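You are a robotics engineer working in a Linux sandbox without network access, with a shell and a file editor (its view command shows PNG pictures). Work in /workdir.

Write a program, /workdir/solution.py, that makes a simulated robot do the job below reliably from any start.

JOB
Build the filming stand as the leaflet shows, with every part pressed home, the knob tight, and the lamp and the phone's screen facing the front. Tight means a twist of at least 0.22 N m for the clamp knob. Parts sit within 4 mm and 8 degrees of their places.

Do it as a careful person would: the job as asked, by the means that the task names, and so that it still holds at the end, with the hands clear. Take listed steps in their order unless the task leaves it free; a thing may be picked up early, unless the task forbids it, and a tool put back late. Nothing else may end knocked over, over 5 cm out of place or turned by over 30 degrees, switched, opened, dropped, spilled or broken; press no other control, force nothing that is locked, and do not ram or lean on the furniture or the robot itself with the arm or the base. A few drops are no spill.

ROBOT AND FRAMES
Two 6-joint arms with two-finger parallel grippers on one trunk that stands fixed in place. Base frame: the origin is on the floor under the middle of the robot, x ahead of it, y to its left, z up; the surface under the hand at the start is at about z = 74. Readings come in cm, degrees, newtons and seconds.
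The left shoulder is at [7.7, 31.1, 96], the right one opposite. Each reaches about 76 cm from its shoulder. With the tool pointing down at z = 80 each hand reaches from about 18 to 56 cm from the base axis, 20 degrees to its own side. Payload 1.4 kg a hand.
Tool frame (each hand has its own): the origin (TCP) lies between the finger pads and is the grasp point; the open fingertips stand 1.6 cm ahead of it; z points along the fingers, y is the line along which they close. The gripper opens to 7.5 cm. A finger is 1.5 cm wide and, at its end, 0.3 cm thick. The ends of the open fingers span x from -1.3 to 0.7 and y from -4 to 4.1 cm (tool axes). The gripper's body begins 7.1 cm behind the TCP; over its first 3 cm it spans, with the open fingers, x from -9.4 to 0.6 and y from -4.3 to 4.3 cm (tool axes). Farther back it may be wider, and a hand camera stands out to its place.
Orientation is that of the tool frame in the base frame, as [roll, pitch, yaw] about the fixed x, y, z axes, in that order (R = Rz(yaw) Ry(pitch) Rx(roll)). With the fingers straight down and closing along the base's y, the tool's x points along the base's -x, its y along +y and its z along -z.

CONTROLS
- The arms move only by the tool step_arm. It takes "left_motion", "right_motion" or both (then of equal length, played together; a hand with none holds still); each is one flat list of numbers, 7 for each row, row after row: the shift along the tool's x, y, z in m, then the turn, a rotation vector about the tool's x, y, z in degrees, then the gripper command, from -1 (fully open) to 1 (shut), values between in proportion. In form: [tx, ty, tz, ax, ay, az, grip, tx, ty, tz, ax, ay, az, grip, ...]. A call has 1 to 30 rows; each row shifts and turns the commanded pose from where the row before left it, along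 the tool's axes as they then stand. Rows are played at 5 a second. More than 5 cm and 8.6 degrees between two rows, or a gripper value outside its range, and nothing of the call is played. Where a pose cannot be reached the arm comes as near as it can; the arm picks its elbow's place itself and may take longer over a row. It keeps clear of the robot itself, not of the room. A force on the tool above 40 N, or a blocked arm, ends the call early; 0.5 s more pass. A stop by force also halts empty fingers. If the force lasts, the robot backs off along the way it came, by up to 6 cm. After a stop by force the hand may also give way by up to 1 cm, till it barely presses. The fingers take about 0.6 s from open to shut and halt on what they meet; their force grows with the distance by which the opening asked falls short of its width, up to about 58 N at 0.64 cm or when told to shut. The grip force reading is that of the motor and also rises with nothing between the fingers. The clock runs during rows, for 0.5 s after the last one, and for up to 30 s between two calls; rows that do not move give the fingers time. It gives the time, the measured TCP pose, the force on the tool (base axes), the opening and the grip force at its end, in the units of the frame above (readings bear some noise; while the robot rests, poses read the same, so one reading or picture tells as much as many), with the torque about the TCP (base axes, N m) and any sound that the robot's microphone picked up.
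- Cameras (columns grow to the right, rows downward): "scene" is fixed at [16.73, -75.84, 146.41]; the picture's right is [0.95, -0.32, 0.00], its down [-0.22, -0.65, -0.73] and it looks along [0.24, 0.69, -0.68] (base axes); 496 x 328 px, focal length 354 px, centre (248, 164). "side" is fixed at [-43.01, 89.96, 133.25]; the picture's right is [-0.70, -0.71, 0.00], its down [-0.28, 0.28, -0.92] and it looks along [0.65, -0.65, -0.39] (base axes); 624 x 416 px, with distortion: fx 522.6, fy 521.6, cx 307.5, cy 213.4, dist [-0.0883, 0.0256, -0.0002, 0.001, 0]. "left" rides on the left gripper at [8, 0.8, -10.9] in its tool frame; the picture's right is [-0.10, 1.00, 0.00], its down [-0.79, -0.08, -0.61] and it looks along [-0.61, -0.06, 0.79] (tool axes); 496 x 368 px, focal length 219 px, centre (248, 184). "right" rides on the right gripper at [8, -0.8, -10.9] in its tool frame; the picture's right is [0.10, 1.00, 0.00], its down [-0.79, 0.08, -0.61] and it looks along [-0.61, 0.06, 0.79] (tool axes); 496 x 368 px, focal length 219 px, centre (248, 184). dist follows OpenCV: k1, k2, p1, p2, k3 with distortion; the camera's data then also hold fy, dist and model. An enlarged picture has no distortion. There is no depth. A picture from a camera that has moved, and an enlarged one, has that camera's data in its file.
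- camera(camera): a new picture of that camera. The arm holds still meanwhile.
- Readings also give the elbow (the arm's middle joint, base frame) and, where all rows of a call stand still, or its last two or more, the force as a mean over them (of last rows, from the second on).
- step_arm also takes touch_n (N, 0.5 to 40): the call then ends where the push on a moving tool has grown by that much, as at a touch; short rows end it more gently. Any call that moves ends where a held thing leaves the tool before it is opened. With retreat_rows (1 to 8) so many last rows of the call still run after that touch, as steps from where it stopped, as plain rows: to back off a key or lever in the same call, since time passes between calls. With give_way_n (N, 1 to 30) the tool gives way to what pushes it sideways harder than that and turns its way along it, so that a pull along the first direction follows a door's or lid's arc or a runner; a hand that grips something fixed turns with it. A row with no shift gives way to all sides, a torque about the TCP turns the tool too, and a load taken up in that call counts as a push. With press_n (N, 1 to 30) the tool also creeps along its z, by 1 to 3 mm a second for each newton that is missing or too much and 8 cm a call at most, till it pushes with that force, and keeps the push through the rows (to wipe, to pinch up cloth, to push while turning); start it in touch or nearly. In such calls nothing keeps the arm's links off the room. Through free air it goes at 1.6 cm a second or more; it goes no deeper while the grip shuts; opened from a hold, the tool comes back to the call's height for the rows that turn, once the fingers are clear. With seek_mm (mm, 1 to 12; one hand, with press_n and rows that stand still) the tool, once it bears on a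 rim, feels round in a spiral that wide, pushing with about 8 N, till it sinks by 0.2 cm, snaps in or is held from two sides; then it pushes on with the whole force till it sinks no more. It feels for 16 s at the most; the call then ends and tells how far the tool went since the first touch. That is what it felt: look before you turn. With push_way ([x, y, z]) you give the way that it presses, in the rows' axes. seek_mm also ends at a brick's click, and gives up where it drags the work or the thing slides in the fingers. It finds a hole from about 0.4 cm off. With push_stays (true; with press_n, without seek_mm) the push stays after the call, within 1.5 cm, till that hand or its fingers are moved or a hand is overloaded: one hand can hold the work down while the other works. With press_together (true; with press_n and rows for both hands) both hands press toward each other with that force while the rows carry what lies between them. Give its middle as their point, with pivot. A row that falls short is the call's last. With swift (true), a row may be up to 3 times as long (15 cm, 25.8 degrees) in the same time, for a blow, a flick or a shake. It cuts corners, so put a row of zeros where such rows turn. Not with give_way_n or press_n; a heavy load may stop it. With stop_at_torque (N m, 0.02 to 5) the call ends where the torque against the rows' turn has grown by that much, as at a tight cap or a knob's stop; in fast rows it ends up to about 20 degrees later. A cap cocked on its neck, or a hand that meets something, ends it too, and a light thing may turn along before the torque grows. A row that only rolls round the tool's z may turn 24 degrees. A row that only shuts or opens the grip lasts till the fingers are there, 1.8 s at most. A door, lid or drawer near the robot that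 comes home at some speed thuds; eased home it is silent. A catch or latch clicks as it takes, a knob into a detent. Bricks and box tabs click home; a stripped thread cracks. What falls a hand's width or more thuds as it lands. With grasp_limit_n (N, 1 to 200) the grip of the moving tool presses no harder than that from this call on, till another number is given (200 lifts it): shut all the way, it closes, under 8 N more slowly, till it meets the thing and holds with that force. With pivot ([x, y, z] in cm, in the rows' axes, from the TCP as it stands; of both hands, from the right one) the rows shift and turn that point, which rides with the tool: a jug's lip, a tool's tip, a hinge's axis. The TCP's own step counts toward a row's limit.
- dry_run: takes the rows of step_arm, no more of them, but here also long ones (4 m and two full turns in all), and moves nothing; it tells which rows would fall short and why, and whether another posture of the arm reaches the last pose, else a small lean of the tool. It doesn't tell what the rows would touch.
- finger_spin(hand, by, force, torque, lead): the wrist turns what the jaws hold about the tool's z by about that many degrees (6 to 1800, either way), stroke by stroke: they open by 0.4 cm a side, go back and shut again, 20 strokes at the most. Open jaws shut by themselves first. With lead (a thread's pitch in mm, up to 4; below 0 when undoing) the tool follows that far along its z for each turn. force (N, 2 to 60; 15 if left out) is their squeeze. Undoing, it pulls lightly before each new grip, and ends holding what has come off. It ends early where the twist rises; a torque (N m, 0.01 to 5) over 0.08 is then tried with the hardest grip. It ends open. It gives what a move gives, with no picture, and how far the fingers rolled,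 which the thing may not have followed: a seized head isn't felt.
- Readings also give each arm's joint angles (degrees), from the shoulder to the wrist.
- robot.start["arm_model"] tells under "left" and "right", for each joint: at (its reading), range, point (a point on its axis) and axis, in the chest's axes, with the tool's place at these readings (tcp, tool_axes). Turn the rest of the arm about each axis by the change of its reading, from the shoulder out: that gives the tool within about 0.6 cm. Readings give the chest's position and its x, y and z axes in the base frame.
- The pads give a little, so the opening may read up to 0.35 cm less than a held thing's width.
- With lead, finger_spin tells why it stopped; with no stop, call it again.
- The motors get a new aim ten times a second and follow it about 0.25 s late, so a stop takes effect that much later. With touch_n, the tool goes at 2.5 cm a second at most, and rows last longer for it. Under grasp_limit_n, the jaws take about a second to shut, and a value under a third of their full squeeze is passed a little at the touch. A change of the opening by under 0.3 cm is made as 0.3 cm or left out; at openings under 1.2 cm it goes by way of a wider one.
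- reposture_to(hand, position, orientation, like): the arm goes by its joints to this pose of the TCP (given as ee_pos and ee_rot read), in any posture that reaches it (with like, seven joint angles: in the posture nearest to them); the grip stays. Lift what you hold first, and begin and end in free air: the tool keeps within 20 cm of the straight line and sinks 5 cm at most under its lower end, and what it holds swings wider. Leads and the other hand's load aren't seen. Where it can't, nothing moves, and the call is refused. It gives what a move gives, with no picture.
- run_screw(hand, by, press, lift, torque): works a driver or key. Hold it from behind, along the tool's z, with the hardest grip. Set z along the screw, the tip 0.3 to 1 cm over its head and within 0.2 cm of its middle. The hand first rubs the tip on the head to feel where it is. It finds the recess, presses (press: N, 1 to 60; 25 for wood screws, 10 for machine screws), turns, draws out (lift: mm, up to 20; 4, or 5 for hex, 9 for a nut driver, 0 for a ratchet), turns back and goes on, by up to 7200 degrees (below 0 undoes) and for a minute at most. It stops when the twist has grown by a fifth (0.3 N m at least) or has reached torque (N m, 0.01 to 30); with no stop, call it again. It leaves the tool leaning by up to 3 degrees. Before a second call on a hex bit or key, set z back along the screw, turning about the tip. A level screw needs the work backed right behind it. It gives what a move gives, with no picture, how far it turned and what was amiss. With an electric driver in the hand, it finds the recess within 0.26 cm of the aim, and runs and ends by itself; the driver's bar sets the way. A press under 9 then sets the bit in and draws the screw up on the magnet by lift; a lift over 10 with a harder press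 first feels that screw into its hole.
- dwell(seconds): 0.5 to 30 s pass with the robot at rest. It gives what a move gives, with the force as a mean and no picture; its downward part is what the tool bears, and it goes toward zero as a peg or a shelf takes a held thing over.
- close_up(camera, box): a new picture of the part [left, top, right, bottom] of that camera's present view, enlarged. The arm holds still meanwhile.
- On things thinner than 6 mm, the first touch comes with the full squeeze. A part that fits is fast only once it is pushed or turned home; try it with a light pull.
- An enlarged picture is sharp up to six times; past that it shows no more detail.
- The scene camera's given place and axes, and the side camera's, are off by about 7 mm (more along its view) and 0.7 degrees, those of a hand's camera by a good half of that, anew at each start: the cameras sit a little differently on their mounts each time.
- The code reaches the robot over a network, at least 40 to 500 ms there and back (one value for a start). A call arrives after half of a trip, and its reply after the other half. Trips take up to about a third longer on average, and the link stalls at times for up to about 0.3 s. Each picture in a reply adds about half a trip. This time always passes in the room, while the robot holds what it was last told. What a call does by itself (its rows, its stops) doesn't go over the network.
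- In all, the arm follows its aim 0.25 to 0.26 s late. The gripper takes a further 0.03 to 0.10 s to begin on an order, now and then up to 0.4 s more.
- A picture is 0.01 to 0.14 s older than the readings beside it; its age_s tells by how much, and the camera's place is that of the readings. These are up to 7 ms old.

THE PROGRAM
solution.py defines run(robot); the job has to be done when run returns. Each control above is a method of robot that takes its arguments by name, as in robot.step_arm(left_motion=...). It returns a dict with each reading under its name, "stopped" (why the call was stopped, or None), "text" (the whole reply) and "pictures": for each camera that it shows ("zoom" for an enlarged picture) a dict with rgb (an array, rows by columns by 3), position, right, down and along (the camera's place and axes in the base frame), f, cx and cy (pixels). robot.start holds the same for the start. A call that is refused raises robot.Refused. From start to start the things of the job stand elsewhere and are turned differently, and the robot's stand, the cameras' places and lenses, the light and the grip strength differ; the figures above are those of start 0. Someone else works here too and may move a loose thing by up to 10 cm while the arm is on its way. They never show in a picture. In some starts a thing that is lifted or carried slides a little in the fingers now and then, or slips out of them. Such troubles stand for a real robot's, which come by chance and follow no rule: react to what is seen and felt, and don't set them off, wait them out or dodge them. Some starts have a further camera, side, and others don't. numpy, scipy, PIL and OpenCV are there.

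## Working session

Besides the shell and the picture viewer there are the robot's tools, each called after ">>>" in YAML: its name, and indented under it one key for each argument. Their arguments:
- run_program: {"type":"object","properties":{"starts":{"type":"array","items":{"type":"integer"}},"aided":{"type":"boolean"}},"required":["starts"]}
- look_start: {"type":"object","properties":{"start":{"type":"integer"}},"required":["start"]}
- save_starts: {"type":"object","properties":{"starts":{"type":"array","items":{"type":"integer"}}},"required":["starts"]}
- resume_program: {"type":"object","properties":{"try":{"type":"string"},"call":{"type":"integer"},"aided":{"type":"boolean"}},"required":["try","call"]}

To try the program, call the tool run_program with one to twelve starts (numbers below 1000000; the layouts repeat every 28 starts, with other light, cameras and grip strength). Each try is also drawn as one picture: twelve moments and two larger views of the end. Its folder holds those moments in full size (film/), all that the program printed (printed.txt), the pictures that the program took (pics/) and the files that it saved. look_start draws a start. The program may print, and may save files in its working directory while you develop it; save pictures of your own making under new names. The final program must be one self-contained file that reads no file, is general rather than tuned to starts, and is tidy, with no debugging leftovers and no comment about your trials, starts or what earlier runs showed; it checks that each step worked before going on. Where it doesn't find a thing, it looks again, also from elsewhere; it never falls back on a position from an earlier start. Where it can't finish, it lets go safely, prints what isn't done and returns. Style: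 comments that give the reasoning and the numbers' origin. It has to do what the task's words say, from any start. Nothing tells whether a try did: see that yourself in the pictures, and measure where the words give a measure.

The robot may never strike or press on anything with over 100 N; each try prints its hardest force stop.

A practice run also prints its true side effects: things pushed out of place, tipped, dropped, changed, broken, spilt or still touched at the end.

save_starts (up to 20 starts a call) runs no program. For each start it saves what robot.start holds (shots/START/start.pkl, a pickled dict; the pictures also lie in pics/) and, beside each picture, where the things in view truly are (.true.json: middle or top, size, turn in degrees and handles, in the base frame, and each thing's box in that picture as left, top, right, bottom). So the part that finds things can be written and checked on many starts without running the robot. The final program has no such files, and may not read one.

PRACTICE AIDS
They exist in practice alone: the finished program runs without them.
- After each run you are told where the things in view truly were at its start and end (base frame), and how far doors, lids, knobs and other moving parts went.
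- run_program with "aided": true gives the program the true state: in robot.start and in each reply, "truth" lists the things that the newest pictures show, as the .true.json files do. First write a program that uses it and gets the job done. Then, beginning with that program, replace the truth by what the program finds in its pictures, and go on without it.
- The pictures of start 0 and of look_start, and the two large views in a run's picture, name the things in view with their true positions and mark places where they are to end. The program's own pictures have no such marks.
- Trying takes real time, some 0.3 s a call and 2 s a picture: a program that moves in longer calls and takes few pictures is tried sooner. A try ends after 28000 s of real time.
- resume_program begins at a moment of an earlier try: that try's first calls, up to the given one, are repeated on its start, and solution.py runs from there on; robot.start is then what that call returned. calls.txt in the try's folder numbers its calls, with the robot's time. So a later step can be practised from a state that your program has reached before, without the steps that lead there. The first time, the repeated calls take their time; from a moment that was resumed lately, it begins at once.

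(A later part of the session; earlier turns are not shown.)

```bash
cd /workdir && cat src/h_plan.py
```

```text
from g_bench import *

# --------------------------------------------------------------------------------------
# Choosing how to take a thing up, and how to get it from there into a grasp that suits its
# goal: directly, by passing it to the other hand, or by putting it down somewhere handier.
# Costs are plain numbers: about 1 for an easy move, infinite if blocked or out of reach.
# --------------------------------------------------------------------------------------
BACK, STAND_OFF = 3.5, 9.0  # a hand comes in and leaves along its fingers from this far: at the table, at the other hand
REGRASP, PASS, PUT = 2.5, 1.5, 5.0


class Holds:
    """Tool poses in a thing's frame, each with the width that it grips and a cost."""

    def __init__(self, poses, widths, costs):
        self.poses, self.widths, self.costs = np.array(poses), np.array(widths), np.array(costs, float)

    def __getitem__(self, index):
        return Holds(self.poses[index], self.widths[index], self.costs[index])

    def __len__(self):
        return len(self.poses)

    def costing(self, costs):
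        return Holds(self.poses, self.widths, costs)

    def varied(self, count, kind):
        """Indices of the cheapest few that are unlike each other."""
        order, chosen = np.argsort(self.costs)[:np.isfinite(self.costs).sum()], []
        marks = apply(self.poses, np.array([(0, 0, 0), (0, 0, -4), (3, 0, 0)]))
        while len(order) and len(chosen) < count:
            chosen.append(order[0])
            twins = apply(kind.symmetries, marks[order[0]])
            order = order[np.linalg.norm(marks[order, None] - twins, axis=-1).max(2).min(1) > 0.9]
        return np.array(chosen, int)


@functools.lru_cache(None)
def all_holds(kind):
    """The holds at which only the pads touch a thing."""
    found = []
    for (middle, axis, width, cost), way, angle in itertools.product(kind.grips, (1, -1), range(0, 360, 5)):
        G = shift(*middle) @ swing(Y, way * axis) @ turn(Y, angle) @ shift(z=-PAD)
        points = apply(G @ np.array([shift(z=z) for z in (0.2, -1, -2.5)]), hand_points(width + 0.3))
        if (kind.body.distance(points) - HAND[:, 3]).min() > 0:
            found.append((G, width, cost))
    return Holds(*zip(*found))


def skewed_holds(kind, T, arm):
    """Pinches at a slant to a thing's faces, within an arm's reach. Pads hold up to some 45 degrees askew."""
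    count, plain = 30000, all_holds(kind)
    skews = RANDOM.uniform((-32, 0, -46), (32, 0, 46), (count, 3))
    poses = np.tile(np.eye(4), (count, 1, 1))
    poses[:, :3, :3] = rotations(np.radians(skews))
    poses[:, :3, 3] = PAD * Z + RANDOM.normal(size=(count, 3)) * (0.4, 0, 0.4)
    which = RANDOM.integers(len(plain), size=count)
    poses = plain.poses[which] @ poses @ shift(z=-PAD)
    keep = finite(strain(arm, T @ poses, 2.5))[:4000]
    poses, skews = poses[keep], skews[keep]
    # What lies between the pads sets the width. It must be nearly as wide 0.35 cm in from the fingertips.
    x, y, z = np.moveaxis(apply(inv(poses), kind.skin), -1, 0)
    low, high, inner_low, inner_high = (sign * np.where((np.abs(x) < 0.6) & (z < tip), sign * y, -99).max(1)
                                        for tip in (1.35, 1.0) for sign in (-1, 1))
    poses[:, :3, 3] += poses[:, :3, 1] * ((low + high) / 2)[:, None]
    keep = (inner_low < low + 0.22) & (inner_high > high - 0.22) & (high - low > 0.8) & (high - low < 6.6)
    holds = Holds(poses, high - low + 0.1, 4 + np.abs(skews) @ (0.12, 0, 0.06))[keep]
    return holds[(kind.body.distance(apply(holds.poses, hand_points(holds.widths + 0.5))) - HAND[:, 3]).min(1, initial=9) > 0]


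class Goal:
    """A pose in a parent frame, reached from above.

    The thing enters its parent depth above the pose, after passing over a stud of some height.
    It may be let go up to short above the pose. finish: "press", "turn", or "slide" for
    what slides home by its own weight. sway: how far a long thing is moved along its x if one end hangs on the rim.
    """

    def __init__(self, parent, local, depth=0.0, finish=None, short=0.0, stud=0.0, sway=0.0):
        self.parent, self.local, self.depth, self.finish = parent, local, depth, finish
        self.short, self.rise, self.sway = short, depth + stud + 1.2, sway

    @property
    def T(self):
        return self.parent.T @ self.local


class Pick:
    """An arm, its tool's pose in the thing's frame, the width there and the opening to come in with."""

    def __init__(self, cost, arm, grasp, width, opening, ease=0.0, skewed=False):
        self.cost, self.arm, self.grasp, self.width, self.opening = cost, arm, grasp, width, opening
        self.ease, self.skewed = ease, skewed


class Drop:
    """Where an arm's load is to go: a goal, the thing's turn there, and how far short it is let go."""

    def __init__(self, cost, arm, goal, symmetry=np.eye(4), short=0.0):
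        self.cost, self.arm, self.goal, self.symmetry, self.short = cost, arm, goal, symmetry, short

    @property
    def T(self):
        return self.goal.T @ self.symmetry


def slant(tools):
    return np.degrees(np.arccos(np.clip(-tools[..., 2, 2], -1, 1)))


def wrist_lever(tools):
    """How far to the side of the TCP the wrist stands."""
    return np.linalg.norm(tools[..., :2, 0] * TOOL[0] + tools[..., :2, 2] * TOOL[1], axis=-1)


def strain(arm, tools, rise=0.0, back=BACK, easy_slant=40):
    """The cost of working at each tool pose: more near the joints' limits, and more aslant."""
    room = leeway(arm.joints(tools, True))
    good = (room > 1) & (slant(tools) < 105)
    for T in (tools[good] @ shift(z=-back), shift(z=rise) @ tools[good]):
        room[good] = np.minimum(room[good], leeway(arm.joints(T, True)))
    return np.where(good & (room > 1), 5 / np.maximum(room, 1) + (slant(tools) / easy_slant) ** 2, np.inf)


def finite(costs):
    return np.flatnonzero(np.isfinite(costs))


class Planner:
    def __init__(self, bench):
        self.bench, self.arms = bench, list(bench.arms.values())

    # ---- the cost of one move, for many tool poses at once

    def crowding(self, stations, obstacles):
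        """The cost of the hand's nearness to things over some stations (tool poses, openings)."""
        gap = np.full(len(stations[0][0]), 4.0)
        for tools, openings in stations:
            left = np.flatnonzero(gap > 0.05)
            gap[left] = np.minimum(gap[left], self.bench.hand_gaps(tools[left], openings[left], obstacles))
        return np.where(gap > 0.05, 0.25 / (np.abs(gap) + 0.1), np.inf)

    def reach(self, arm, tools, rise, obstacles):
        costs = strain(arm, tools, rise)
        left = finite(costs)
        costs[left[self.bench.arm_gaps(arm, arm.frames(arm.joints(tools[left], True)), obstacles, False) < 1]] = np.inf
        return costs

    def picking(self, arm, tools, widths, obstacles):
        """The costs of taking a thing up, and the openings to come in with."""
        costs, openings = self.reach(arm, tools, 2.5, obstacles), widths.copy()
        left = finite(costs)
        tools, widths, spares = tools[left], widths[left], np.array([1.2, 0.7, 0.35])
        options = [0.4 / spare + self.crowding([(tools @ shift(z=-back), np.minimum(widths + 2 * spare, WIDEST))
                                                for back in (0, 1.5, BACK)], obstacles) for spare in spares]
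        costs[left] += np.min(options, 0) + np.where(np.isfinite(self.crowding([(tools, widths)], obstacles)), 0, np.inf)
        openings[left] = np.minimum(widths + 2 * spares[np.argmin(options, 0)], WIDEST)
        return costs, openings

    def placing(self, arm, tools, widths, goal, obstacles):
        """The costs of bringing a thing down, and how far short of its place it must be let go."""
        costs = self.reach(arm, tools, goal.rise, obstacles)
        left, extra, shorts = finite(costs), np.full(len(tools), np.inf), np.zeros(len(tools))
        for short in np.linspace(0, goal.short, 1 + math.ceil(goal.short)):
            ends = shift(z=short) @ tools[left]
            stations = [(ends @ shift(z=-back), widths[left] + 0.9) for back in (0, 1.5, BACK)]
            stations += [(shift(z=z) @ ends, widths[left]) for z in np.linspace(0, goal.rise - short, 2 + int(goal.rise / 2.5))]
            extra[left], shorts[left] = short + self.crowding(stations, obstacles), short
            left = left[np.isinf(extra[left])]
        return costs + extra, shorts

    def fitting(self, arm, kind, holds, goal, obstacles):
        """For each hold: the cost of fitting the part with it, the best of its turns, and how far short."""
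        tools = (goal.T @ kind.symmetries[:, None] @ holds.poses).reshape(-1, 4, 4)
        costs = strain(arm, tools, goal.rise) + (slant(tools) / 40) ** 2
        # When there are many holds to judge, every fifth of a round thing's turns is enough.
        rank = costs.reshape(kind.turns, -1).argsort(0).argsort(0).ravel()
        left = finite(np.where(rank % (5 if kind.turns > 4 and len(holds) > 30 else 1) == 0, costs, np.inf))
        costs, shorts = np.full((2, len(tools)), np.inf)
        costs[left], shorts[left] = self.placing(arm, tools[left], np.tile(holds.widths, kind.turns)[left], goal, obstacles)
        costs += (slant(tools) / 40) ** 2 + REGRASP * ((wrist_lever(tools) > 7) & (goal.finish == "press"))
        costs, shorts = costs.reshape(kind.turns, -1), shorts.reshape(kind.turns, -1)
        # The hand's camera should have the mouth well within its picture, which is 40 degrees to either side.
        sight = np.degrees(np.arccos(unit(inv(holds.poses @ arm.mount)[:, :3, 3])[:, 2]))
        askew = np.abs(holds.poses[:, :3, 1] @ np.array([axis for _, axis, _, _ in kind.grips]).T).max(1) < 0.985
        best, rows = costs.argmin(0), np.arange(len(holds))
        return costs[best, rows] + 3 * np.clip((sight - 25) / 10, 0, 1) + 12 * askew, kind.symmetries[best], shorts[best, rows]

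    # ---- from hand to hand

    def clashing(self, gives, takes):
        """For each pair of holds: the cost of the two hands' nearness as one comes in and the other leaves."""
        gap = np.full((len(gives), len(takes)), 4.0)
        gap[gives.poses[:, :3, 2] @ takes.poses[:, :3, 2].T > 0.6] = 0
        for still, moving, table in ((gives, takes, gap), (takes, gives, gap.T)):
            for row, T, width in zip(table, still.poses, still.widths):
                for back in (0, 2, 5):
                    left = np.flatnonzero(row > 0.35)
                    points = apply(inv(T) @ moving.poses[left] @ shift(z=-back), hand_points(np.minimum(moving.widths[left] + 1.6, WIDEST)))
                    row[left] = np.minimum(row[left], self.bench.gaps(points, HAND[:, 3], [(hand_outline(round(width, 1), True), np.eye(4))], False))
        return np.where(gap > 0.35, 0.6 / np.maximum(gap, 0.35), np.inf)

    def passing(self, giver, kind, gives, takes, count):
        """Poses of a thing between the arms, and the costs of passing it there, by pose, giver's hold and taker's hold."""
        poses = np.tile(np.eye(4), (count, 1, 1))
        turns = unit(RANDOM.normal(size=(count, 4)))
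        poses[:, :3, :3] = rotations(unit(turns[:, :3]) * 2 * np.arccos(turns[:, 3:]))
        middles = RANDOM.uniform((27, -24, 84), (48, 6, 102), (count, 3))
        poses[:, :3, 3] = middles - poses[:, :3, :3] @ kind.shape.middle
        a, b = (strain(arm, poses[:, None] @ holds.poses, 0, STAND_OFF, 90)
                for arm, holds in ((giver, gives), (self.bench.other(giver), takes)))
        a += (middles[:, 2:] - 84) / 30
        keep = np.isfinite(a.min(1) + b.min(1))
        return poses[keep], a[keep, :, None] + b[keep, None] + self.clashing(gives, takes) + takes.costs + PASS

    def takes(self, arm, kind, goal, obstacles):
        """The holds in which an arm can fit a part best, in all of the part's turns if these are few."""
        holds = all_holds(kind)
        if kind.turns > 4:
            holds = holds[np.abs(holds.poses[:, 1, 1]) > 0.999]
        holds = holds.costing(holds.costs + self.fitting(arm, kind, holds, goal, obstacles)[0])
        holds = holds[holds.varied(10, kind)]
        turns = kind.symmetries[::1 + kind.turns // 12]
        return Holds((turns[:, None] @ holds.poses).reshape(-1, 4, 4), np.tile(holds.widths, len(turns)), np.tile(holds.costs, len(turns)))

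    def values(self, arm, kind, holds, goal, obstacles):
        """What it costs from each hold on to get the part fitted, by this hand or by the other."""
        values = holds.costs + self.fitting(arm, kind, holds, goal, obstacles)[0]
        if values.min(initial=np.inf) > holds.costs.min(initial=np.inf) + PASS + 4:
            some, takes = holds.varied(20, kind), self.takes(self.bench.other(arm), kind, goal, obstacles)
            if len(some) and len(takes):
                costs = self.passing(arm, kind, holds[some], takes, 900)[1].min((0, 2), initial=np.inf)
                values[some] = np.minimum(values[some], holds.costs[some] + costs)
        return values

    def meeting(self, giver, goal):
        """The best pose in which to pass the load on toward its goal, and the other hand's pick there."""
        bench, taker, kind, obstacles = self.bench, self.bench.other(giver), giver.load.kind, self.bench.obstacles()
        gives, takes = Holds([inv(giver.load.local)], [giver.width + 0.2], [0]), self.takes(taker, kind, goal, obstacles)
        if not len(takes):
            return None, None
        poses, costs = self.passing(giver, kind, gives, takes, 5000)
        j, costs = costs[:, 0].argmin(1), costs[:, 0].min(1)
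        order = np.argsort(costs)[:min(300, np.isfinite(costs).sum())]
        poses, j, costs = poses[order], j[order], costs[order]
        gap, balls = bench.thing_gaps(kind, poses, obstacles), []
        for arm, tools in ((giver, poses @ gives.poses), (taker, poses @ takes.poses[j])):
            for back in (STAND_OFF, 0):
                frames = arm.frames(arm.joints(tools @ shift(z=-back), True))
                gap = np.min([gap, bench.arm_gaps(arm, frames, obstacles, False), bench.hand_gaps(frames[:, 6], WIDEST, obstacles)], 0)
            balls.append(arm_balls(frames))
        # Leaving out the fingers, the arms have to stay as far apart as the robot itself would keep them.
        bodies = np.arange(len(BALL_RADII)) != FINGER_BALL
        apart_by = (np.linalg.norm(balls[0][:, :, None] - balls[1][:, None], axis=-1) - BALL_RADII[:, None] - BALL_RADII)[:, bodies][:, :, bodies]
        costs += np.where((gap > 2) & (apart_by.min((1, 2), initial=9) > -1), 2 / np.maximum(gap, 2), np.inf)
        if np.isinf(costs.min(initial=np.inf)):
            return None, None
        k = costs.argmin()
        return poses[k], Pick(costs[k], taker, takes.poses[j[k]], takes.widths[j[k]], min(takes.widths[j[k]] + 1.6, WIDEST))

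    # ---- whole moves

    def pick(self, thing, goal=None, obstacles=None):
        """The best way to take a thing up, with an eye to its goal; None if there is no way."""
        kind, options = thing.kind, []
        obstacles = obstacles or self.bench.obstacles(thing)
        for skewed, arm in itertools.product((False, True), self.arms):
            if skewed and any(option.ease < 7 and not option.skewed for option in options):
                break
            holds = skewed_holds(kind, thing.T, arm) if skewed else all_holds(kind)
            eases, openings = self.picking(arm, thing.T @ holds.poses, holds.widths, obstacles)
            left = finite(eases)
            left = left[np.argsort((eases + holds.costs)[left])[:150 if skewed else None]]
            costs = (eases + holds.costs)[left]
            if goal and len(left):
                values = self.values(arm, kind, holds[left].costing(costs), goal, obstacles)
                costs = np.minimum(values, costs + PUT + 8) if kind.steady else values
            options += [Pick(cost, arm, holds.poses[i], holds.widths[i], openings[i], eases[i], skewed)
                        for cost, i in zip(costs, left) if cost < np.inf]
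        return min(options, key=lambda option: option.cost, default=None)

    def direct(self, arm, goal):
        """Fitting the load as it is held now."""
        held = Holds([inv(arm.load.local)], [arm.width + 0.2], [0])
        (cost,), (symmetry,), (short,) = self.fitting(arm, arm.load.kind, held, goal, self.bench.obstacles())
        return Drop(cost, arm, goal, symmetry, short)

    def spots(self, kind, obstacles):
        """Poses on the board or just off its ends in which a thing can be put down, and costs: more where it is cramped."""
        board, count = self.bench.board.T, 5000
        poses = np.tile(board, (count, 1, 1))
        poses[:, :3, :3] = rotations(np.outer(RANDOM.uniform(0, 2 * math.pi, count), Z))
        poses[:, :3, 3] = apply(board, RANDOM.uniform((-54, -17.5, 0), (54, 17.5, 0), (count, 3)))
        poses = poses @ np.array(kind.steady)[RANDOM.integers(len(kind.steady), size=count)]
        x, y, _ = np.abs(apply(inv(board) @ poses, kind.body.corners)).T
        poses[:, 2, 3] += (BOARD - TABLE) * (x.max(0) < 42)
        poses = poses[((x.max(0) < 42) | (x.min(0) > 42.5)) & (x.max(0) < 55) & (y.max(0) < 17.5)]
        standing = [(shape, T) for shape, T in obstacles if shape is not WORK_BOARD.body] + self.bench.reserved
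        probes = kind.probes[:60]
        gaps = self.bench.gaps(apply(poses, probes), np.zeros(len(probes)), standing, False)
        return poses[gaps > 1.2], 3 / gaps[gaps > 1.2] - 0.75

    def putting(self, arm, goal=None):
        """Where to put the load down so that it can be taken up again, if there is a goal toward that."""
        bench, kind, obstacles = self.bench, arm.load.kind, self.bench.obstacles()
        grasp, spot = inv(arm.load.local), Goal(bench.room, np.eye(4), short=0.6)
        poses, costs = self.spots(kind, obstacles)

        def turns(poses):
            """Of the thing's symmetries, that which has the hand most upright."""
            return kind.symmetries[(poses[:, 2, :3] @ (kind.symmetries @ grasp)[:, :3, 2].T).argmin(1)]

        costs += strain(arm, poses @ turns(poses) @ grasp, spot.rise) + np.linalg.norm(poses[:, :3, 3] - arm.T[:3, 3], axis=1) / 60
        order = np.argsort(costs)[:min(900, np.isfinite(costs).sum())]
        poses, costs, later = poses[order], costs[order], []
        for taker in self.arms:
            for rest in kind.steady:
                holds = all_holds(kind)
                tools = shift(60, 0, TABLE) @ rest @ holds.poses
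                holds = holds.costing(holds.costs + self.crowding([(tools, np.minimum(holds.widths + 1.1, WIDEST))], []))
                holds = holds[finite(np.where(slant(tools) < 35, holds.costs, np.inf))]
                holds = holds.costing(self.values(taker, kind, holds, goal, obstacles) if goal and len(holds) else holds.costs)
                holds = holds[holds.varied(8, kind)]
                later += [(taker, S @ G, width, cost + np.where(poses[:, 2, :3] @ rest[2, :3] > 0.99, strain(taker, poses @ S @ G, 2.5), np.inf), cost)
                          for G, width, cost in zip(holds.poses, holds.widths, holds.costs) for S in kind.symmetries[::1 + kind.turns // 6]]
        if not later or not len(poses):
            return None
        hopes = np.array([hope for _, _, _, hope, _ in later])
        order = np.argsort(costs + hopes.min(0))[:250]
        poses, costs, hopes = poses[order], costs[order], hopes[:, order]
        placing, shorts = self.placing(arm, poses @ turns(poses) @ grasp, np.full(len(poses), arm.width + 0.2), spot, obstacles)
        costs += placing + 4 * shorts
        onward, ranks = np.full(len(poses), np.inf), hopes.argsort(0).argsort(0)
        for (taker, G, width, hope, cost), hope, rank in zip(later, hopes, ranks):
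            left = finite(np.where(rank < 4, costs + hope, np.inf))
            picks = self.picking(taker, poses[left] @ G, np.full(len(left), width), obstacles + bench.reserved)[0]
            onward[left] = np.minimum(onward[left], picks + cost)
        best = (costs + onward).argmin()
        if np.isfinite(costs[best] + onward[best]):
            return Drop(onward[best] + PUT, arm, Goal(bench.room, poses[best]), turns(poses)[best], shorts[best])

    def pressing(self, thing):
        """The grasp on a seated part that bends the soft wrist least under a push."""
        holds, options = all_holds(thing.kind), []
        for arm in self.arms:
            costs, openings = self.picking(arm, thing.T @ holds.poses, holds.widths, self.bench.obstacles(thing))
            costs += wrist_lever(thing.T @ holds.poses) / 1.5 + np.linalg.norm(apply(holds.poses, PAD * Z[None])[:, 0, :2], axis=1)
            options += [Pick(costs[i], arm, holds.poses[i], holds.widths[i], openings[i]) for i in finite(costs)]
        if not options:
            raise Trouble(f"no way to press the {thing.name} home")
        return min(options, key=lambda option: option.cost)

    def stroke(self, knob):
        """The arm that can turn the knob furthest in one go, and its tool's poses round the knob, clockwise."""
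        options = []
        for arm, lean in itertools.product(self.arms, (0, 10, -10, 20, -20)):
            circle = np.array([turn(Z, -angle) for angle in range(0, 720, 6)]) @ shift(z=1.3) @ turn(Y, 180 + lean) @ shift(z=-PAD)
            ends = np.flatnonzero(np.r_[True, strain(arm, knob.T @ circle, 1.0) > 1.5, True])
            k = np.diff(ends).argmax()
            options.append((np.diff(ends)[k] - abs(lean), arm, circle[ends[k]:ends[k + 1] - 1]))
        _, arm, poses = max(options, key=lambda option: option[0])
        if len(poses) < 6:
            raise Trouble("no hand can turn the knob")
        return arm, poses

    # ---- the base

    def base_path(self, base):
        """A way to slide the base to a good site, past the blocks and past as many parts as may be.

        There it faces the robot, within 40 cm of the left arm's foot, which can then turn the knob with
        an upright hand. Returns the base's poses, or None if it is well enough where it is, and the
        parts that have to be moved out of its way.
        """
        bench, count = self.bench, 3000
        start = np.r_[apply(base.T, (*SOCKET, 0))[:2], heading(base.T[:, 0])]
        sites = RANDOM.uniform((33, 7, -96), (47, 24, -84), (count, 3))
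        sites[0] = start[0], start[1], (start[2] + 270) % 360 - 270
        far = np.linalg.norm(sites[:, :2] - foot("left")[:2], axis=1)
        cost = ((sites[:, 0] - 38) / 5) ** 2 + ((sites[:, 1] - 13) / 4) ** 2 + ((sites[:, 2] + 90) / 5) ** 2 + 3 * np.maximum(far - 39, 0)
        sites[:, 2] += 360 * np.round((start[2] - sites[:, 2] + RANDOM.uniform(-25, 25, count)) / 360)
        vias = start + (sites - start) * RANDOM.random((count, 3)) + RANDOM.normal(size=(count, 3)) * (4, 4, 0)
        vias[0], cost[0] = start, cost[0] - 1.5
        cost += (np.linalg.norm((vias - start)[:, :2], axis=1) + np.linalg.norm((sites - vias)[:, :2], axis=1)) / 15
        states = np.concatenate([np.linspace(start + 0 * vias, vias, 13), np.linspace(vias, sites, 13)[1:]]).swapaxes(0, 1)
        paths = np.tile(np.eye(4), (count * 25, 1, 1))
        paths[:, :3, :3] = rotations(np.outer(np.radians(states[..., 2]), Z))
        paths[:, :3, 3] = np.c_[states[..., :2].reshape(-1, 2), np.full(len(paths), BOARD)]
        paths = paths.reshape(count, 25, 4, 4) @ shift(*-np.array(SOCKET))
        # It may hang over the board's edge by 2 cm at the site and 4 cm on its way.
        overhang = (np.abs(apply(inv(bench.board.T) @ paths, BASE.body.corners[:8:2])[..., :2]) - (42, 17.5)).max((2, 3))
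        cost += 20 * np.maximum(overhang[:, -1] - 2, 0) + 20 * np.maximum(overhang.max(1) - max(4, overhang[0, 0]), 0)
        best = np.argsort(cost)[:400]
        paths, cost, swept = paths[best], cost[best], {}
        for thing in bench.things:
            if thing.kind not in (BASE, WORK_BOARD):
                gaps = (np.abs(apply(inv(paths) @ thing.T, thing.kind.probes[:70])[..., :2]) - (10, 7)).max(-1).min(-1)
                lack = np.maximum(np.clip(gaps[:, 0] - 0.2, 0.1, 1.2) - gaps.min(1), np.where(best == 0, 0.8, 2) - gaps[:, -1])
                if thing.kind.steady and thing.kind.grips:
                    swept[thing] = lack > 0
                    cost += 1.2 * swept[thing]
                else:
                    cost += 20 * np.maximum(lack, 0)
        k = cost.argmin()
        return paths[k] if best[k] else None, [thing for thing in swept if swept[thing][k]]

    def dragging(self, base, path):
        """The grasp that takes the base furthest along a path at the least strain, and that part of the path."""
        holds, obstacles, options = all_holds(BASE), self.bench.obstacles(base), []
        # The pads creep up the socket meanwhile, so they take a new hold after 18 cm or 90 degrees.
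        path = path[np.cumsum([max(np.divide(apart(A, B), (18, 90))) for A, B in zip([path[0], *path], path)]) < 1]
        for arm in self.arms:
            costs, openings = self.picking(arm, base.T @ holds.poses, holds.widths, obstacles)
            left = finite(costs)
            for i, strains in zip(left, strain(arm, path[:, None] @ holds.poses[left], 1.0).T):
                far = int(np.argmax(np.r_[strains, np.inf] > 4))
                cost = costs[i] + np.max(strains[:far], initial=0) + 3 * (far < len(path)) + 8 * (1 - far / len(path))
                options.append((Pick(cost, arm, holds.poses[i], holds.widths[i], openings[i]), far))
        for pick, far in sorted(options, key=lambda option: option[0].cost):
            if far > 1 and self.bench.hand_gaps(path[:far] @ pick.grasp, pick.width + 1.2, obstacles).min() > 0.5:
                return pick, path[:far]
        raise Trouble("no grasp to slide the base with")


def leaflet(base, placed):
    """The leaflet's steps in their order: each part's kind and its goal. placed: the parts already on."""
    yield REMOTE, Goal(base, shift(*FRAME, 1.2), 0.6, "slide", 0.5)
    yield COLUMN, Goal(base, shift(*SOCKET, 1.2), 2.2, "press")
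    column = placed[COLUMN]
    for k, (kind, direction) in enumerate(((SHORT_ARM, 180), (LONG_ARM, 0), (MEDIUM_ARM, -90))):
        # The column has a collar up to 2.6 cm, a shaft up to 13.8 and a stud of 1.8; sleeves are 1.8 cm high, hubs 2.
        z, squared = 2.6 + 3.8 * k, nearest(column, base.T)
        yield SLEEVE, Goal(column, squared @ shift(z=z), 13.8 - z, "slide", max(0, 9 - z), 1.8)
        yield kind, Goal(column, squared @ shift(z=z + 1.8) @ turn(Z, direction), 12.0 - z, "slide", max(0, 7 - z), 1.8)
    yield KNOB, Goal(column, shift(z=14.0), 1.6, "turn")
    for kind, arm, length in ((CRADLE, MEDIUM_ARM, 8.0), (LAMP, LONG_ARM, 11.5), (MICROPHONE, SHORT_ARM, 7.5)):
        facing = 90 * round(heading((inv(placed[arm].T) @ base.T)[:, 0]) / 90)
        yield kind, Goal(placed[arm], shift(length, 0, 0.6) @ turn(Z, facing), 1.4, "press")
    yield PHONE, Goal(placed[CRADLE], nearest(placed[CRADLE], base.T) @ shift(z=1.75), 1.65, "slide", sway=0.9)
    yield WINDSCREEN, Goal(placed[MICROPHONE], shift(z=3.28), 2.82, "press")


def nearest(thing, T):
    """The symmetry of a thing that turns it most like a pose."""
    return min(thing.kind.symmetries, key=lambda S: apart(thing.T @ S, T)[1])
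```

```bash
cd /workdir && cat src/f_arm.py; ./l2 75 "STEP column" | head -48
```

```text
from e_belief import *

# --------------------------------------------------------------------------------------
# One arm. Its joints are springs with dry friction, so it is commanded joint by joint: a
# moving joint is led by its friction, and a force is asked for as a stretch of the springs.
# The figures are per joint, measured by moving the arm to and fro and pressing on the table.
# --------------------------------------------------------------------------------------
FRICTION = np.array([0.38, 0.38, 0.38, 0.6, 0.62, 0.6])  # degrees of stretch at which an unloaded joint slips
STIFFNESS = np.radians([80, 80, 80, 10, 10, 10])         # N m for each degree of stretch
FLEX = np.array([0, 0.05, 0.02, 0.5, 0.7, 0.45])         # unread degrees for each N m of load
BACKLASH = np.array([0.16, 0.06, 0.02, 0.045, 0.05, 0.04])
WOBBLE = np.eye(6) * 0.1 ** 2                            # what these leave unexplained
WIDEST = 7.5


class Trouble(Exception):
    """A step did not go as planned."""


def camera_pose(picture):
    u, _, v = np.linalg.svd(np.array([picture["right"], picture["down"], picture["along"]]).T)
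    return pose(u @ v, picture["position"])


class Arm:
    """Also the frame of its tool. Joint angles are always those that the motors read."""

    def __init__(self, robot, side, room):
        self.robot, self.side, self.belief = robot, side, room.belief
        self.offsets = self.belief.add(np.diag([0.4, 0.5, 0.5, 2.5, 1.0, 1.8]) ** 2)
        self.flex = self.belief.add(np.diag(0.3 * FLEX + 0.01) ** 2)
        self.wobble = self.belief.add(WOBBLE)
        self.root = Frame(room, shift(*foot(side)), spread(1.0, 0.3, 0.4, 0.4, 0.7, 0.1))
        self.load, self.opening, self.slack, self.snapped = None, WIDEST, np.zeros(6), False
        self.q = inverse(self._read_pose(robot.start), side)
        self.take(robot.start)
        self.mount = inv(self._read_pose(robot.start)) @ camera_pose(robot.start["pictures"][side])
        self.eye = Frame(self, self.mount, spread(0.4, 0.3, 0.45, 0.3, 0.3, 0.3))
        self.aim = None  # the commanded joint angles, while they are known

    # ---- where the arm truly is

    def _weight(self, q):
        return gravity_torques(chain(q, self.side), self.load.kind.mass if self.load else 0.0)

    def _error(self, q):
        x = self.belief.x
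        return x[self.offsets] + x[self.wobble] + (FLEX + x[self.flex]) * self._weight(q) - self.slack

    def frames(self, q):
        return self.root.T @ shift(*-foot(self.side)) @ chain(q + self._error(q), self.side)

    def joints(self, T, rough=False):
        """The readings at which the tool truly has this pose (or each of many)."""
        q = inverse(shift(*foot(self.side)) @ inv(self.root.T) @ T, self.side)
        return q - (self.belief.x[self.offsets] if rough else self._error(q))

    @property
    def T(self):
        key = self.q.tobytes(), self.slack.tobytes(), self.belief.x[:self.root.slot.stop].tobytes(), self.load
        if getattr(self, "_key", None) != key:
            self._key, self._frames = key, self.frames(self.q)
        return self._frames[6]

    def jacobian(self, point):
        H, J = self.root.jacobian(point), joint_twists(self.frames(self.q), point)
        H[:, self.offsets], H[:, self.wobble], H[:, self.flex] = J, J, J * self._weight(self.q)
        return H

    # ---- readings

    def _read_pose(self, reply):
        return euler_pose(reply[self.side + "_ee_pos"], reply[self.side + "_ee_rot"])

    def take(self, reply, way=()):
        self.reply, self.width = reply, reply[self.side + "_width"]
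        self.snapped |= "snap" in str(reply.get("heard"))
        self.moved_to(self._read_pose(reply), way)

    def moved_to(self, read_pose, way=()):
        """Note new readings; the way there tells on which side of its backlash each joint lies."""
        q = inverse(read_pose, self.side)
        self.slack = np.clip(self.slack + q - self.q, -BACKLASH, BACKLASH)
        for passed in way:
            self.slack = np.where(np.abs(q - passed) > 0.8, BACKLASH * np.sign(q - passed), self.slack)
        self.belief.fade(self.wobble, math.exp(-norm(q - self.q) / 40), WOBBLE)
        self.q = q

    # ---- commands

    def resync(self):
        """Make the command known again, and free of any push, by commanding the pose that is read."""
        T = forward(self.rest(self.q), self.side)
        try:
            self.take(self.robot.reposture_to(hand=self.side, position=T[:3, 3].tolist(), orientation=euler_angles(T).tolist()))
            self.aim = inverse(T, self.side)
        except self.robot.Refused:
            self.aim = self.rest(self.q)

    def rest(self, q, force=(0, 0, 0)):
        """The command under which the arm stays at q, bears its load and exerts a force at the TCP."""
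        frames = chain(q, self.side)
        weight = 9.81 * self.load.kind.mass if self.load else 0.0
        return q + torques(frames, frames[..., 6, :3, 3], np.asarray(force) + weight * Z) / STIFFNESS

    def friction(self, q):
        """The stretch that keeps each joint sliding; it grows by an eighth of the joint's load."""
        return FRICTION + np.abs(self._weight(q)) / 8 / STIFFNESS

    def play(self, aims, **options):
        """Command these joint angles, one row each. False if the robot stopped short."""
        if self.aim is None:
            self.resync()
        poses = forward(np.vstack([self.aim, aims]), self.side)
        steps = []
        for A, B in zip(poses, poses[1:]):
            far, angle = apart(A, B)
            between_rows = slide(A, B, max(1, math.ceil(max(far / 4.8, angle / 8.3))))
            steps += list(inv(between_rows[:-1]) @ between_rows[1:])
        grip = 1 - 2 * self.opening / WIDEST
        rows = [[*D[:3, 3] / 100, *np.degrees(rotvec(D[:3, :3])), grip] for D in steps]
        way = [self.q] + list(aims[:-3])
        for first in range(0, len(rows), 30):
            reply = self.robot.step_arm(**{self.side + "_motion": np.ravel(rows[first:first + 30]).tolist()}, **options)
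            self.take(reply, way if first + 30 >= len(rows) else ())
            short = reply["stopped"] or any("out of reach" in key for key in reply)
            self.aim = np.array(aims[-1]) if not short else self.q if "now the measured one" in str(reply["stopped"]) else None
            if self.load and self.width < 0.4:
                self.aim = None
                raise Trouble(f"the {self.load.name} slipped out of the hand")
            if short:
                return False
        return True

    def follow(self, way, speed=1.0, force=(0, 0, 0), **options):
        """Go through joint waypoints, easing in and out; at speed 1 a row is 3.5 cm or 6 degrees."""
        way = np.vstack([self.q, way])
        poses = forward(way, self.side)
        lengths = [max(far / 3.5, angle / 6, np.abs(b - a).max() / 6) + 1e-6
                   for a, b, A, B in zip(way, way[1:], poses, poses[1:]) for far, angle in [apart(A, B)]]
        marks, stops = np.r_[0, np.cumsum(lengths)], [0.0]
        while stops[-1] < marks[-1]:
            done = stops[-1]
            stops.append(done + min(speed, 0.25 + 0.6 * done, 0.08 + 0.4 * (marks[-1] - done)))
        Q = np.array([np.interp(stops, marks, joint) for joint in way.T]).T
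        # A joint is led only while it has further to go than its shortest slip.
        pace = np.diff(Q, axis=0)
        lead = self.friction(Q[1:]) * np.sign(pace) * (np.abs(pace) > 0.01) * (np.ptp(Q, axis=0) > 0.25)
        arrived = self.play(self.rest(Q[1:], force) + lead, **options)
        if not arrived and self.load and self.load.kind.soft and "left the tool" in str(self.reply["stopped"]):
            # The robot takes the give of foam for a lost load, so the way is taken up again from there.
            rest = Q[2 + np.abs(Q[1:] - self.q).max(1).argmin():]
            return not len(rest) or self.follow(rest, speed, force, **options)
        return arrived

    def line(self, T, speed=0.4, **options):
        """Take the tool to a pose on a straight line."""
        return self.follow(self.joints(slide(self.T, T, 1 + int(apart(self.T, T)[0]))[1:]), speed, **options)

    def settle(self, T, point, allowed, tries=6):
        """Bring the tool to a pose. allowed: the covariance of a harmless error about the point.

        A joint slips by no less than 0.3 degrees and stops some 0.12 degrees from its aim, so
        each try moves only those few joints that promise the smallest error.
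        """
        weights = inv(np.linalg.cholesky(allowed))
        boost = np.zeros(6)
        for _ in range(tries + 1):
            error = weights @ lever(point - self.T[:3, 3]) @ between(self.T, T)
            if norm(error) < 1 or _ == tries:
                break
            J = weights @ joint_twists(self.frames(self.q), point)
            best = norm(error) ** 2, np.zeros(6)
            for chosen in map(np.array, itertools.product((0, 1), repeat=6)):
                step = np.linalg.solve((J * chosen).T @ (J * chosen) + 0.01 * np.eye(6), (J * chosen).T @ error)
                step = np.sign(step) * np.maximum(np.abs(step), 0.3) * chosen
                left = norm(J @ step - error) ** 2 + ((0.12 * J * chosen) ** 2).sum()
                best = min(best, (left, step), key=lambda option: option[0])
            step, before = best[1], self.q
            if not step.any():
                break
            self.play([self.rest(self.q + step) + np.sign(step) * (self.friction(self.q) + boost)] * 2)
            boost = np.where((step != 0) & (np.abs(self.q - before) < 0.1), boost + 0.22, 0)
        return norm(error)

    def grip(self, opening):
        """Work the fingers, and wait until they are there or bear on something."""
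        self.opening = float(np.clip(opening, 0, WIDEST))
        for _ in range(4):
            self.play([self.rest(self.q)])
            if abs(self.width - self.opening) < 0.3 or self.width > self.opening and self.reply[self.side + "_gripper_force"] > 20:
                break
runs/044_start75
[219 t=455 cpu=75] STEP column 
 adopt column .33 clear [36.1 -30.8 76.] tilt 93 1 views
[221 t=459 cpu=76] GRASP column right cost 6.0 slant 23 at [36.1 -30.8 76.] grip [-.66 -. 6.24]
 width 1.95 want 2.0 off [-.01 -. -.01 .22 -.11 .17]
 in hand [.16 -.02 .01 -.24 .22 .24]
 direct inf
[236 t=483 cpu=77] GRASP column left cost 3.8 slant 51 at [44.4 -.2 90.1] grip [-. .06 10.7]
[255 t=508 cpu=77] SAYS Trying again: the fingers did not close on the column as planned.
[258 t=514 cpu=77] STEP column 
 direct inf
[260 t=518 cpu=78] GRASP column left cost 3.8 slant 47 at [41.3 2.2 86.2] grip [-. .06 10.7]
[279 t=543 cpu=79] SAYS Trying again: the fingers did not close on the column as planned.
[282 t=548 cpu=79] STEP column afresh
[282 t=548 cpu=80] PUT [42.97 -9.82 76.29]
 adopt column .30 clear [35.7 -9.4 76.] tilt 93 1 views
[297 t=575 cpu=81] GRASP column right cost 4.3 slant 3 at [35.7 -9.4 76.] grip [-.7 -. 6.]
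 width 1.95 want 2.0 off [.1 .04 .03 .14 -.69 -.04]
 in hand [.06 -.04 -.07 .47 -1.01 .44]
 direct inf
[311 t=596 cpu=82] GRASP column left cost 3.9 slant 60 at [40.5 -.5 89.1] grip [-. .06 10.7]
 width 1.98 want 2.0 off [.25 .54 -.06 -.4 -.91 1.66]
 in hand [.67 .18 1.05 -.89 .88 .26]
 direct .3
[336 t=637 cpu=83] FIT left cost .3 slant 6 short .0
 tap[365] aim [-.01 .] hover [.23 .26] land [.68 .4] h .04 rot [-.7 -1.5 .5]
 tap[369] aim [-.14 -.04] hover [.21 .35] land [-.04 .44] h .01 rot [-.5 -.8 .5]
 tap[373] aim [.01 -.04] hover [-.19 .51] land [.12 .37] h .07 rot [-.4 -.5 .3]
 tap[377] aim [-.09 .02] hover [.17 .3] land [.27 .54] h .00 rot [-.5 -.9 -.1]
 tap[381] aim [-.07 -.06] hover [.11 .51] land [.19 .54] h -.00 rot [-.4 -.9 .]
 tap[386] aim [-.06 -.03] hover [.16 .34] land [.27 .29] h -.02 rot [-.5 -1. .3]
 tap[391] aim [-.06 .] hover [-.18 .49] land [.16 .37] h .04 rot [-.3 -.6 .3]
 tap[395] aim [-.13 .04] hover [-.1 .47] land [.11 .38] h .04 rot [-.5 -.9 .3]
 tap[416] aim [-.1 .06] hover [-.18 .42] land [.17 .54] h .06 rot [-.7 -.8 .2]
 tap[420] aim [-.14 -.] hover [-. .48] land [-.15 .43] h .04 rot [-.5 -.6 .3]
 tap[424] aim [-. .02] hover [-.06 .56] land [-.01 .72] h .01 rot [-.1 -.4 .6]
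 tap[428] aim [-.01 -.03] hover [. .38] land [.06 .36] h .04 rot [-.4 -.7 .2]
 tap[432] aim [-.01 .01] hover [-.25 .43] land [-.22 .43] h .04 rot [-.6 .1 .1]
 tap[436] aim [-.01 .01] hover [-.19 .4] land [.17 .44] h .09 rot [-.5 -.6 .2]
 tap[440] aim [-.1 .] hover [-.01 .37] land [.04 .37] h .01 rot [-.6 -.9 .]
 tap[444] aim [-.05 .01] hover [-.05 .39] land [-.12 .54] h -.01 rot [-.3 -.5 -.]
 tap[466] aim [-.08 -.01] hover [.29 .83] land [.3 .78] h .09 rot [.1 -1. .3]
 tap[470] aim [-.08 .03] hover [. .36] land [.08 .38] h .09 rot [-1. -.6 .2]
 tap[474] aim [-.1 .03] hover [-.01 .3] land [.02 .36] h .14 rot [-1. -.5 .2]
 tap[478] aim [-.09 .02] hover [.01 .32] land [.02 .36] h .13 rot [-1. -.6 .2]
 tap[482] aim [-.08 .02] hover [-.05 .37] land [-.05 .48] h .05 rot [-.8 -.4 .1]
 tap[486] aim [-.08 -.] hover [-.18 .45] land [.07 .39] h .05 rot [-.5 -.6 .1]
 tap[490] aim [-.15 .04] hover [.2 .49] land [.49 .57] h .06 rot [-.4 -1.3 .2]
```

```bash
cd /workdir && d=runs/044_start75; ls $d | head -20; sed -n '100,104p' $d/calls.txt | cut -c1-250; grep -n "settle\|STOP\|stopped" $d/log.txt | head -40 | cut -c1-220; cat dev/harness.py | head -80
```

```text
calls.txt
cp168.pkl
cp219.pkl
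cp258.pkl
cp282.pkl
cp32.pkl
cp496.pkl
cp53.pkl
cp666.pkl
cp667.pkl
film
film.png
log.txt
o023.jpg
o024.jpg
o025.jpg
o026.jpg
o027.jpg
o028.jpg
o029.jpg
100 250.4 s step_arm
101 251.4 s step_arm
102 252.5 s step_arm
103 253.5 s step_arm
104 254.7 s step_arm
40:  settle 1 calls: [ 0.21 -0.12 -0.09 -0.19 -0.1  -0.13] -> [ 0.09  0.04 -0.04  0.19  0.19 -0.13]
41:  settle 2 calls: [ 0.36 -0.37  0.17 -0.54 -0.38  0.04] -> [-0.01 -0.04  0.07  0.24  0.71 -0.39]
47:  settle 0 calls: [ 0.23  0.13  0.12  0.24 -0.55  0.58] -> [ 0.23  0.13  0.12  0.24 -0.55  0.58]
55:  settle 2 calls: [ 0.17 -0.07 -0.05  0.05 -0.01 -0.16] -> [ 0.02 -0.02 -0.02  0.01  0.37  0.31]
56:  settle 3 calls: [ 0.32 -0.21  0.07 -0.43 -0.21  0.3 ] -> [ 0.01 -0.    0.09  0.06  0.44  0.62]
62:  settle 6 calls: [-0.3   0.21 -0.44  0.44  0.85  0.17] -> [ 0.29 -0.08  0.27 -0.   -0.08  0.38]
68:  settle 2 calls: [ 0.6  -0.18  0.05 -0.33 -0.66  0.25] -> [0.02 0.02 0.13 0.01 0.61 0.2 ]
69:  settle 1 calls: [ 0.25 -0.13  0.01 -0.2  -0.04  0.17] -> [ 0.05 -0.01  0.08  0.11  0.49  0.18]
75:  settle 0 calls: [ 0.08 -0.11 -0.16  0.11  0.09  0.18] -> [ 0.08 -0.11 -0.16  0.11  0.09  0.18]
79:  settle 0 calls: [ 0.06  0.07 -0.05 -0.   -0.32  0.34] -> [ 0.06  0.07 -0.05 -0.   -0.32  0.34]
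80:  settle 0 calls: [ 0.08  0.07 -0.02 -0.09 -0.32  0.28] -> [ 0.08  0.07 -0.02 -0.09 -0.32  0.28]
82:  [136 t=326.4] step_arm {} stopped: stopped in row 30 (right hand): the arm was blocked; the commanded pose is now the measured one {'stopped in row 30 (right hand)': 'the arm was blocked; the commanded pose is now t
88:  settle 6 calls: [-0.17 -0.45 -0.06  0.16  0.06 -0.25] -> [ 0.23 -0.51  0.16  0.21  0.11  0.54]
89:  settle 6 calls: [-0.06 -0.27 -0.1   0.35  0.27  0.22] -> [-0.19 -0.55  0.11  0.88  0.5   0.13]
100:  settle 1 calls: [-0.12 -0.17 -0.09 -0.37  0.76 -0.05] -> [-0.14 -0.04 -0.07  0.04  0.84 -0.02]
101:  settle 1 calls: [ 0.13 -0.11  0.05 -0.19  0.04  0.03] -> [-0.06 -0.04 -0.03 -0.05  0.52 -0.3 ]
110:  settle 5 calls: [-0.01 -0.36 -0.65 -0.79  0.83 -0.36] -> [-0.09 -0.05 -0.08  0.18  1.02  0.02]
111:  settle 6 calls: [-0.15  0.02 -0.45 -0.11  0.69 -0.01] -> [-0.1  -0.05 -0.16 -0.2   0.48  0.19]
114:  settle 5 calls: [-0.31 -0.   -0.39 -0.31  0.61  0.22] -> [-0.03  0.04  0.16 -0.1  -0.29  0.28]
121:  settle 3 calls: [-0.07  0.09  0.13 -0.47 -0.32  0.19] -> [-0.   -0.01  0.08 -0.78 -0.51  0.18]
123:  settle 1 calls: [-0.01  0.07  0.11  0.27  0.09 -0.12] -> [-0.03  0.    0.06  0.23  0.12  0.35]
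135:  settle 0 calls: [ 0.07  0.06 -0.1  -0.48  0.52  0.25] -> [ 0.07  0.06 -0.1  -0.48  0.52  0.25]
136:  settle 6 calls: [-0.11  0.   -0.21 -0.28  0.54  0.26] -> [ 0.01  0.    0.02 -0.23  0.12 -0.1 ]
145:  settle 6 calls: [ 0.33 -1.51  0.45 -0.76 -0.97 -0.23] -> [ 0.12 -1.2   0.57 -0.4  -0.65 -1.19]
146:  settle 6 calls: [ 0.41 -1.66  0.15 -0.43 -1.47 -0.72] -> [ 0.16 -1.29  0.32 -0.36 -1.09 -0.87]
155:  settle 6 calls: [ 0.62 -0.89  0.34 -1.01 -0.73  0.12] -> [ 0.51 -0.71  0.6  -0.02 -0.61  0.19]
156:  settle 6 calls: [ 0.94 -0.77  0.16 -0.43 -1.18  0.3 ] -> [ 0.75 -0.72  0.34  0.32 -0.81  0.42]
162:  settle 5 calls: [-0.47 -0.24 -0.39 -0.7   1.04  0.2 ] -> [-0.17 -0.12 -0.18 -0.42  0.29  0.02]
168:  settle 3 calls: [-0.18 -0.11 -0.35 -0.04  0.38  0.04] -> [-0.03 -0.01  0.12  0.28 -0.15  0.04]
169:  settle 2 calls: [-0.05 -0.04 -0.36  0.05  0.23  0.04] -> [-0.1  -0.07 -0.02 -0.2   0.65  0.03]
178:  settle 6 calls: [ 0.28 -1.37  0.9  -1.26 -1.39 -1.07] -> [-0.24 -0.54 -0.08  0.38  1.08 -1.21]
179:  settle 6 calls: [-0.01 -0.87  0.29 -0.08  0.23 -0.47] -> [-0.29 -0.53  0.05  0.31  0.87 -1.65]
189:  settle 6 calls: [ 0.03 -0.65 -0.05  0.24 -0.04 -1.03] -> [-0.14 -0.24  0.06  1.21  0.83  0.38]
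190:  settle 6 calls: [ 0.04 -0.87  0.27 -0.28 -0.05 -0.22] -> [ 0.14 -0.49  0.2   0.48 -0.3  -0.59]
194:  settle 6 calls: [ 0.23 -0.48 -0.14  0.51 -0.39 -0.39] -> [-0.02 -0.38  0.09  0.72  0.12 -0.42]
204:  settle 3 calls: [ 0.04 -0.37 -0.09  0.85  0.18 -0.38] -> [-0.25 -0.24 -0.28  1.25  1.15 -0.32]
206:  settle 3 calls: [-0.83 -0.44  0.27  0.71  1.46 -0.53] -> [-0.37 -0.38 -0.36  0.98  1.93 -0.47]
208:  settle 3 calls: [ 0.05 -0.48  0.29  0.51  0.84 -0.53] -> [ 0.2  -0.55  0.21  0.18  0.07 -0.3 ]
210:  settle 3 calls: [-0.22 -0.35  0.23  0.38  0.54 -0.32] -> [-0.27 -0.27 -0.17  1.13  0.9   0.33]
212:  settle 3 calls: [-0.34 -0.6   0.29  0.54  0.86  0.08] -> [-0.19 -0.57  0.14  0.6   1.02  0.08]
from offline import *
import traceback
LOG=open('log.txt','w')
def log(*a): print(*a,file=LOG,flush=True)
DEG=np.array([1,1,1,57.3,57.3,57.3])
class Proxy:
    def __init__(s,r): s._r=r;s.start=r.start;s.Refused=r.Refused;s.n=0;s.last=r.start;s.truth=r.start.get('truth');s.verbose=False
    def __getattr__(s,name):
        f=getattr(s._r,name)
        def call(**k):
            s.n+=1
            try: r=f(**k)
            except s.Refused as e: log('  REFUSED',name,str(e)[:300]);raise
            if r.get('truth'): s.truth=r['truth']
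            if 't' in r: s.last=r
            known=('t','stopped','text','pictures','truth','chest position','chest axes')
            extra={a:b for a,b in r.items() if a not in known and not any(a.endswith(e) for e in('_ee_pos','_ee_rot','_ft_force','_ft_torque','_width','_gripper_force','_joint angles','_elbow','_mean force','stops so far',"z of",'of its own'))}
            if r.get('stopped') or extra or s.verbose: log(f'  [{s.n} t={r.get("t")}]',name,{a:b for a,b in k.items() if 'motion' not in a},'stopped:',r.get('stopped'),extra)
            return r
        return call
def from_truth(bench,n):
    T=fulltruth(n%28);things={}
    for t in T:
        k=NAMES[t['name']];C=candidates(t)
        th=bench.add(k,C[0],spread(.1,.1,.05,.5,.5,1));th.cands=C;th.truthname=t['name']
    return bench.things
def disambiguate(bench,th,view):
    if len(th.cands)==1: return
    view.camera=view.eye.T
    others=[(t.kind.shape,t.T) for t in bench.things if t is not th and t.kind is not WORK_BOARD]
    F=[fit([view],[(th.kind.shape,np.eye(4))],C,spread(.5,.5,.3,2,2,3),others) for C in th.cands]
    i=int(np.argmax([f.support for f in F]));log('  cands',th.name,[round(f.support,2) for f in F])
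    th.reset(bench.room,th.cands[i],spread(.3,.3,.1,1,1,2));bench.lay(th)
    if F[i].support>.4: th.cands=[th.cands[i]]
def truth_of(robot,th):
    c=[t for t in robot.truth or [] if NAMES.get(t['name']) is th.kind]
    if not c: return None
    t=min(c,key=lambda t:norm(t['centre']-th.middle))
    return f"true {t['centre']} yaw {t['yaw']} tilt {t['tilt']} est-true {th.middle-t['centre']}"
COUNT=[0]
def patch():
    obs=Bench.observe
    def observe(self,view,thing,*a,**k):
        T0=thing.T;f=obs(self,view,thing,*a,**k)
        if not hasattr(view,'img'): view.img=None;COUNT[0]+=1;view.no=COUNT[0]
        if not thing.checked and thing.parent is self.room and not thing.tumbled: return f
        view.camera=view.eye.T
        view.img=draw(view,[(thing.shape,thing.T if f.support>=.35 else f.T)],[(t.kind.shape,t.T) for t in self.things if t is not thing and t.kind is not WORK_BOARD],img=view.img)
        cv2.imwrite(f'o{view.no:03d}.jpg',view.img[...,::-1])
        log(f'  o{view.no} [{self.robot.n}] {thing.name} sup {f.support:.2f} n {f.count} d {between(T0,f.T)*DEG}',truth_of(self.robot,thing) or '')
        return f
    Bench.observe=observe
    st=Arm.settle
    def settle(self,T,point,allowed,*a,**k):
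        e0=lever(point-self.T[:3,3])@between(self.T,T);n=self.robot.n;r=st(self,T,point,allowed,*a,**k)
        log(f'  settle {self.robot.n-n} calls: {e0*DEG} -> {lever(point-self.T[:3,3])@between(self.T,T)*DEG}');return r
    Arm.settle=settle
import os,json,d_parts
KINDS={k.name:k for k in vars(d_parts).values() if isinstance(k,Kind)}
def save(obj,robot,tag=''):
    class Pk(pickle.Pickler):
        def persistent_id(s,o):
            if isinstance(o,Kind): return ('kind',o.name)
            if isinstance(o,Proxy): return ('robot',0)
    for o in (obj,getattr(obj,'scout',obj)):
        for a in ('survey','move_base'): getattr(o,'__dict__',{}).pop(a,None)
    with open(f'cp{robot.n}.pkl','wb') as f: Pk(f).dump((obj,robot.n,robot.truth,robot.last,COUNT[0]))
    log('CHECKPOINT',robot.n,tag)
def resumed(robot):
    """state saved by an earlier try, if this is a resumed one"""
    if robot.start.get('t',9)<.5: return None
    folder,n=open('/workdir/resume.txt').read().split();robot=Proxy(robot)
    class Un(pickle.Unpickler):
        def persistent_load(s,p): return KINDS[p[1]] if p[0]=='kind' else robot
    obj,robot.n,robot.truth,robot.last,COUNT[0]=Un(open(f'/workdir/runs/{folder}/cp{n}.pkl','rb')).load();patch()
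    for t in obj.bench.things: t.shape=t.kind.shape
    for e in obj.bench.eyes.values(): pass
    return robot,obj
```

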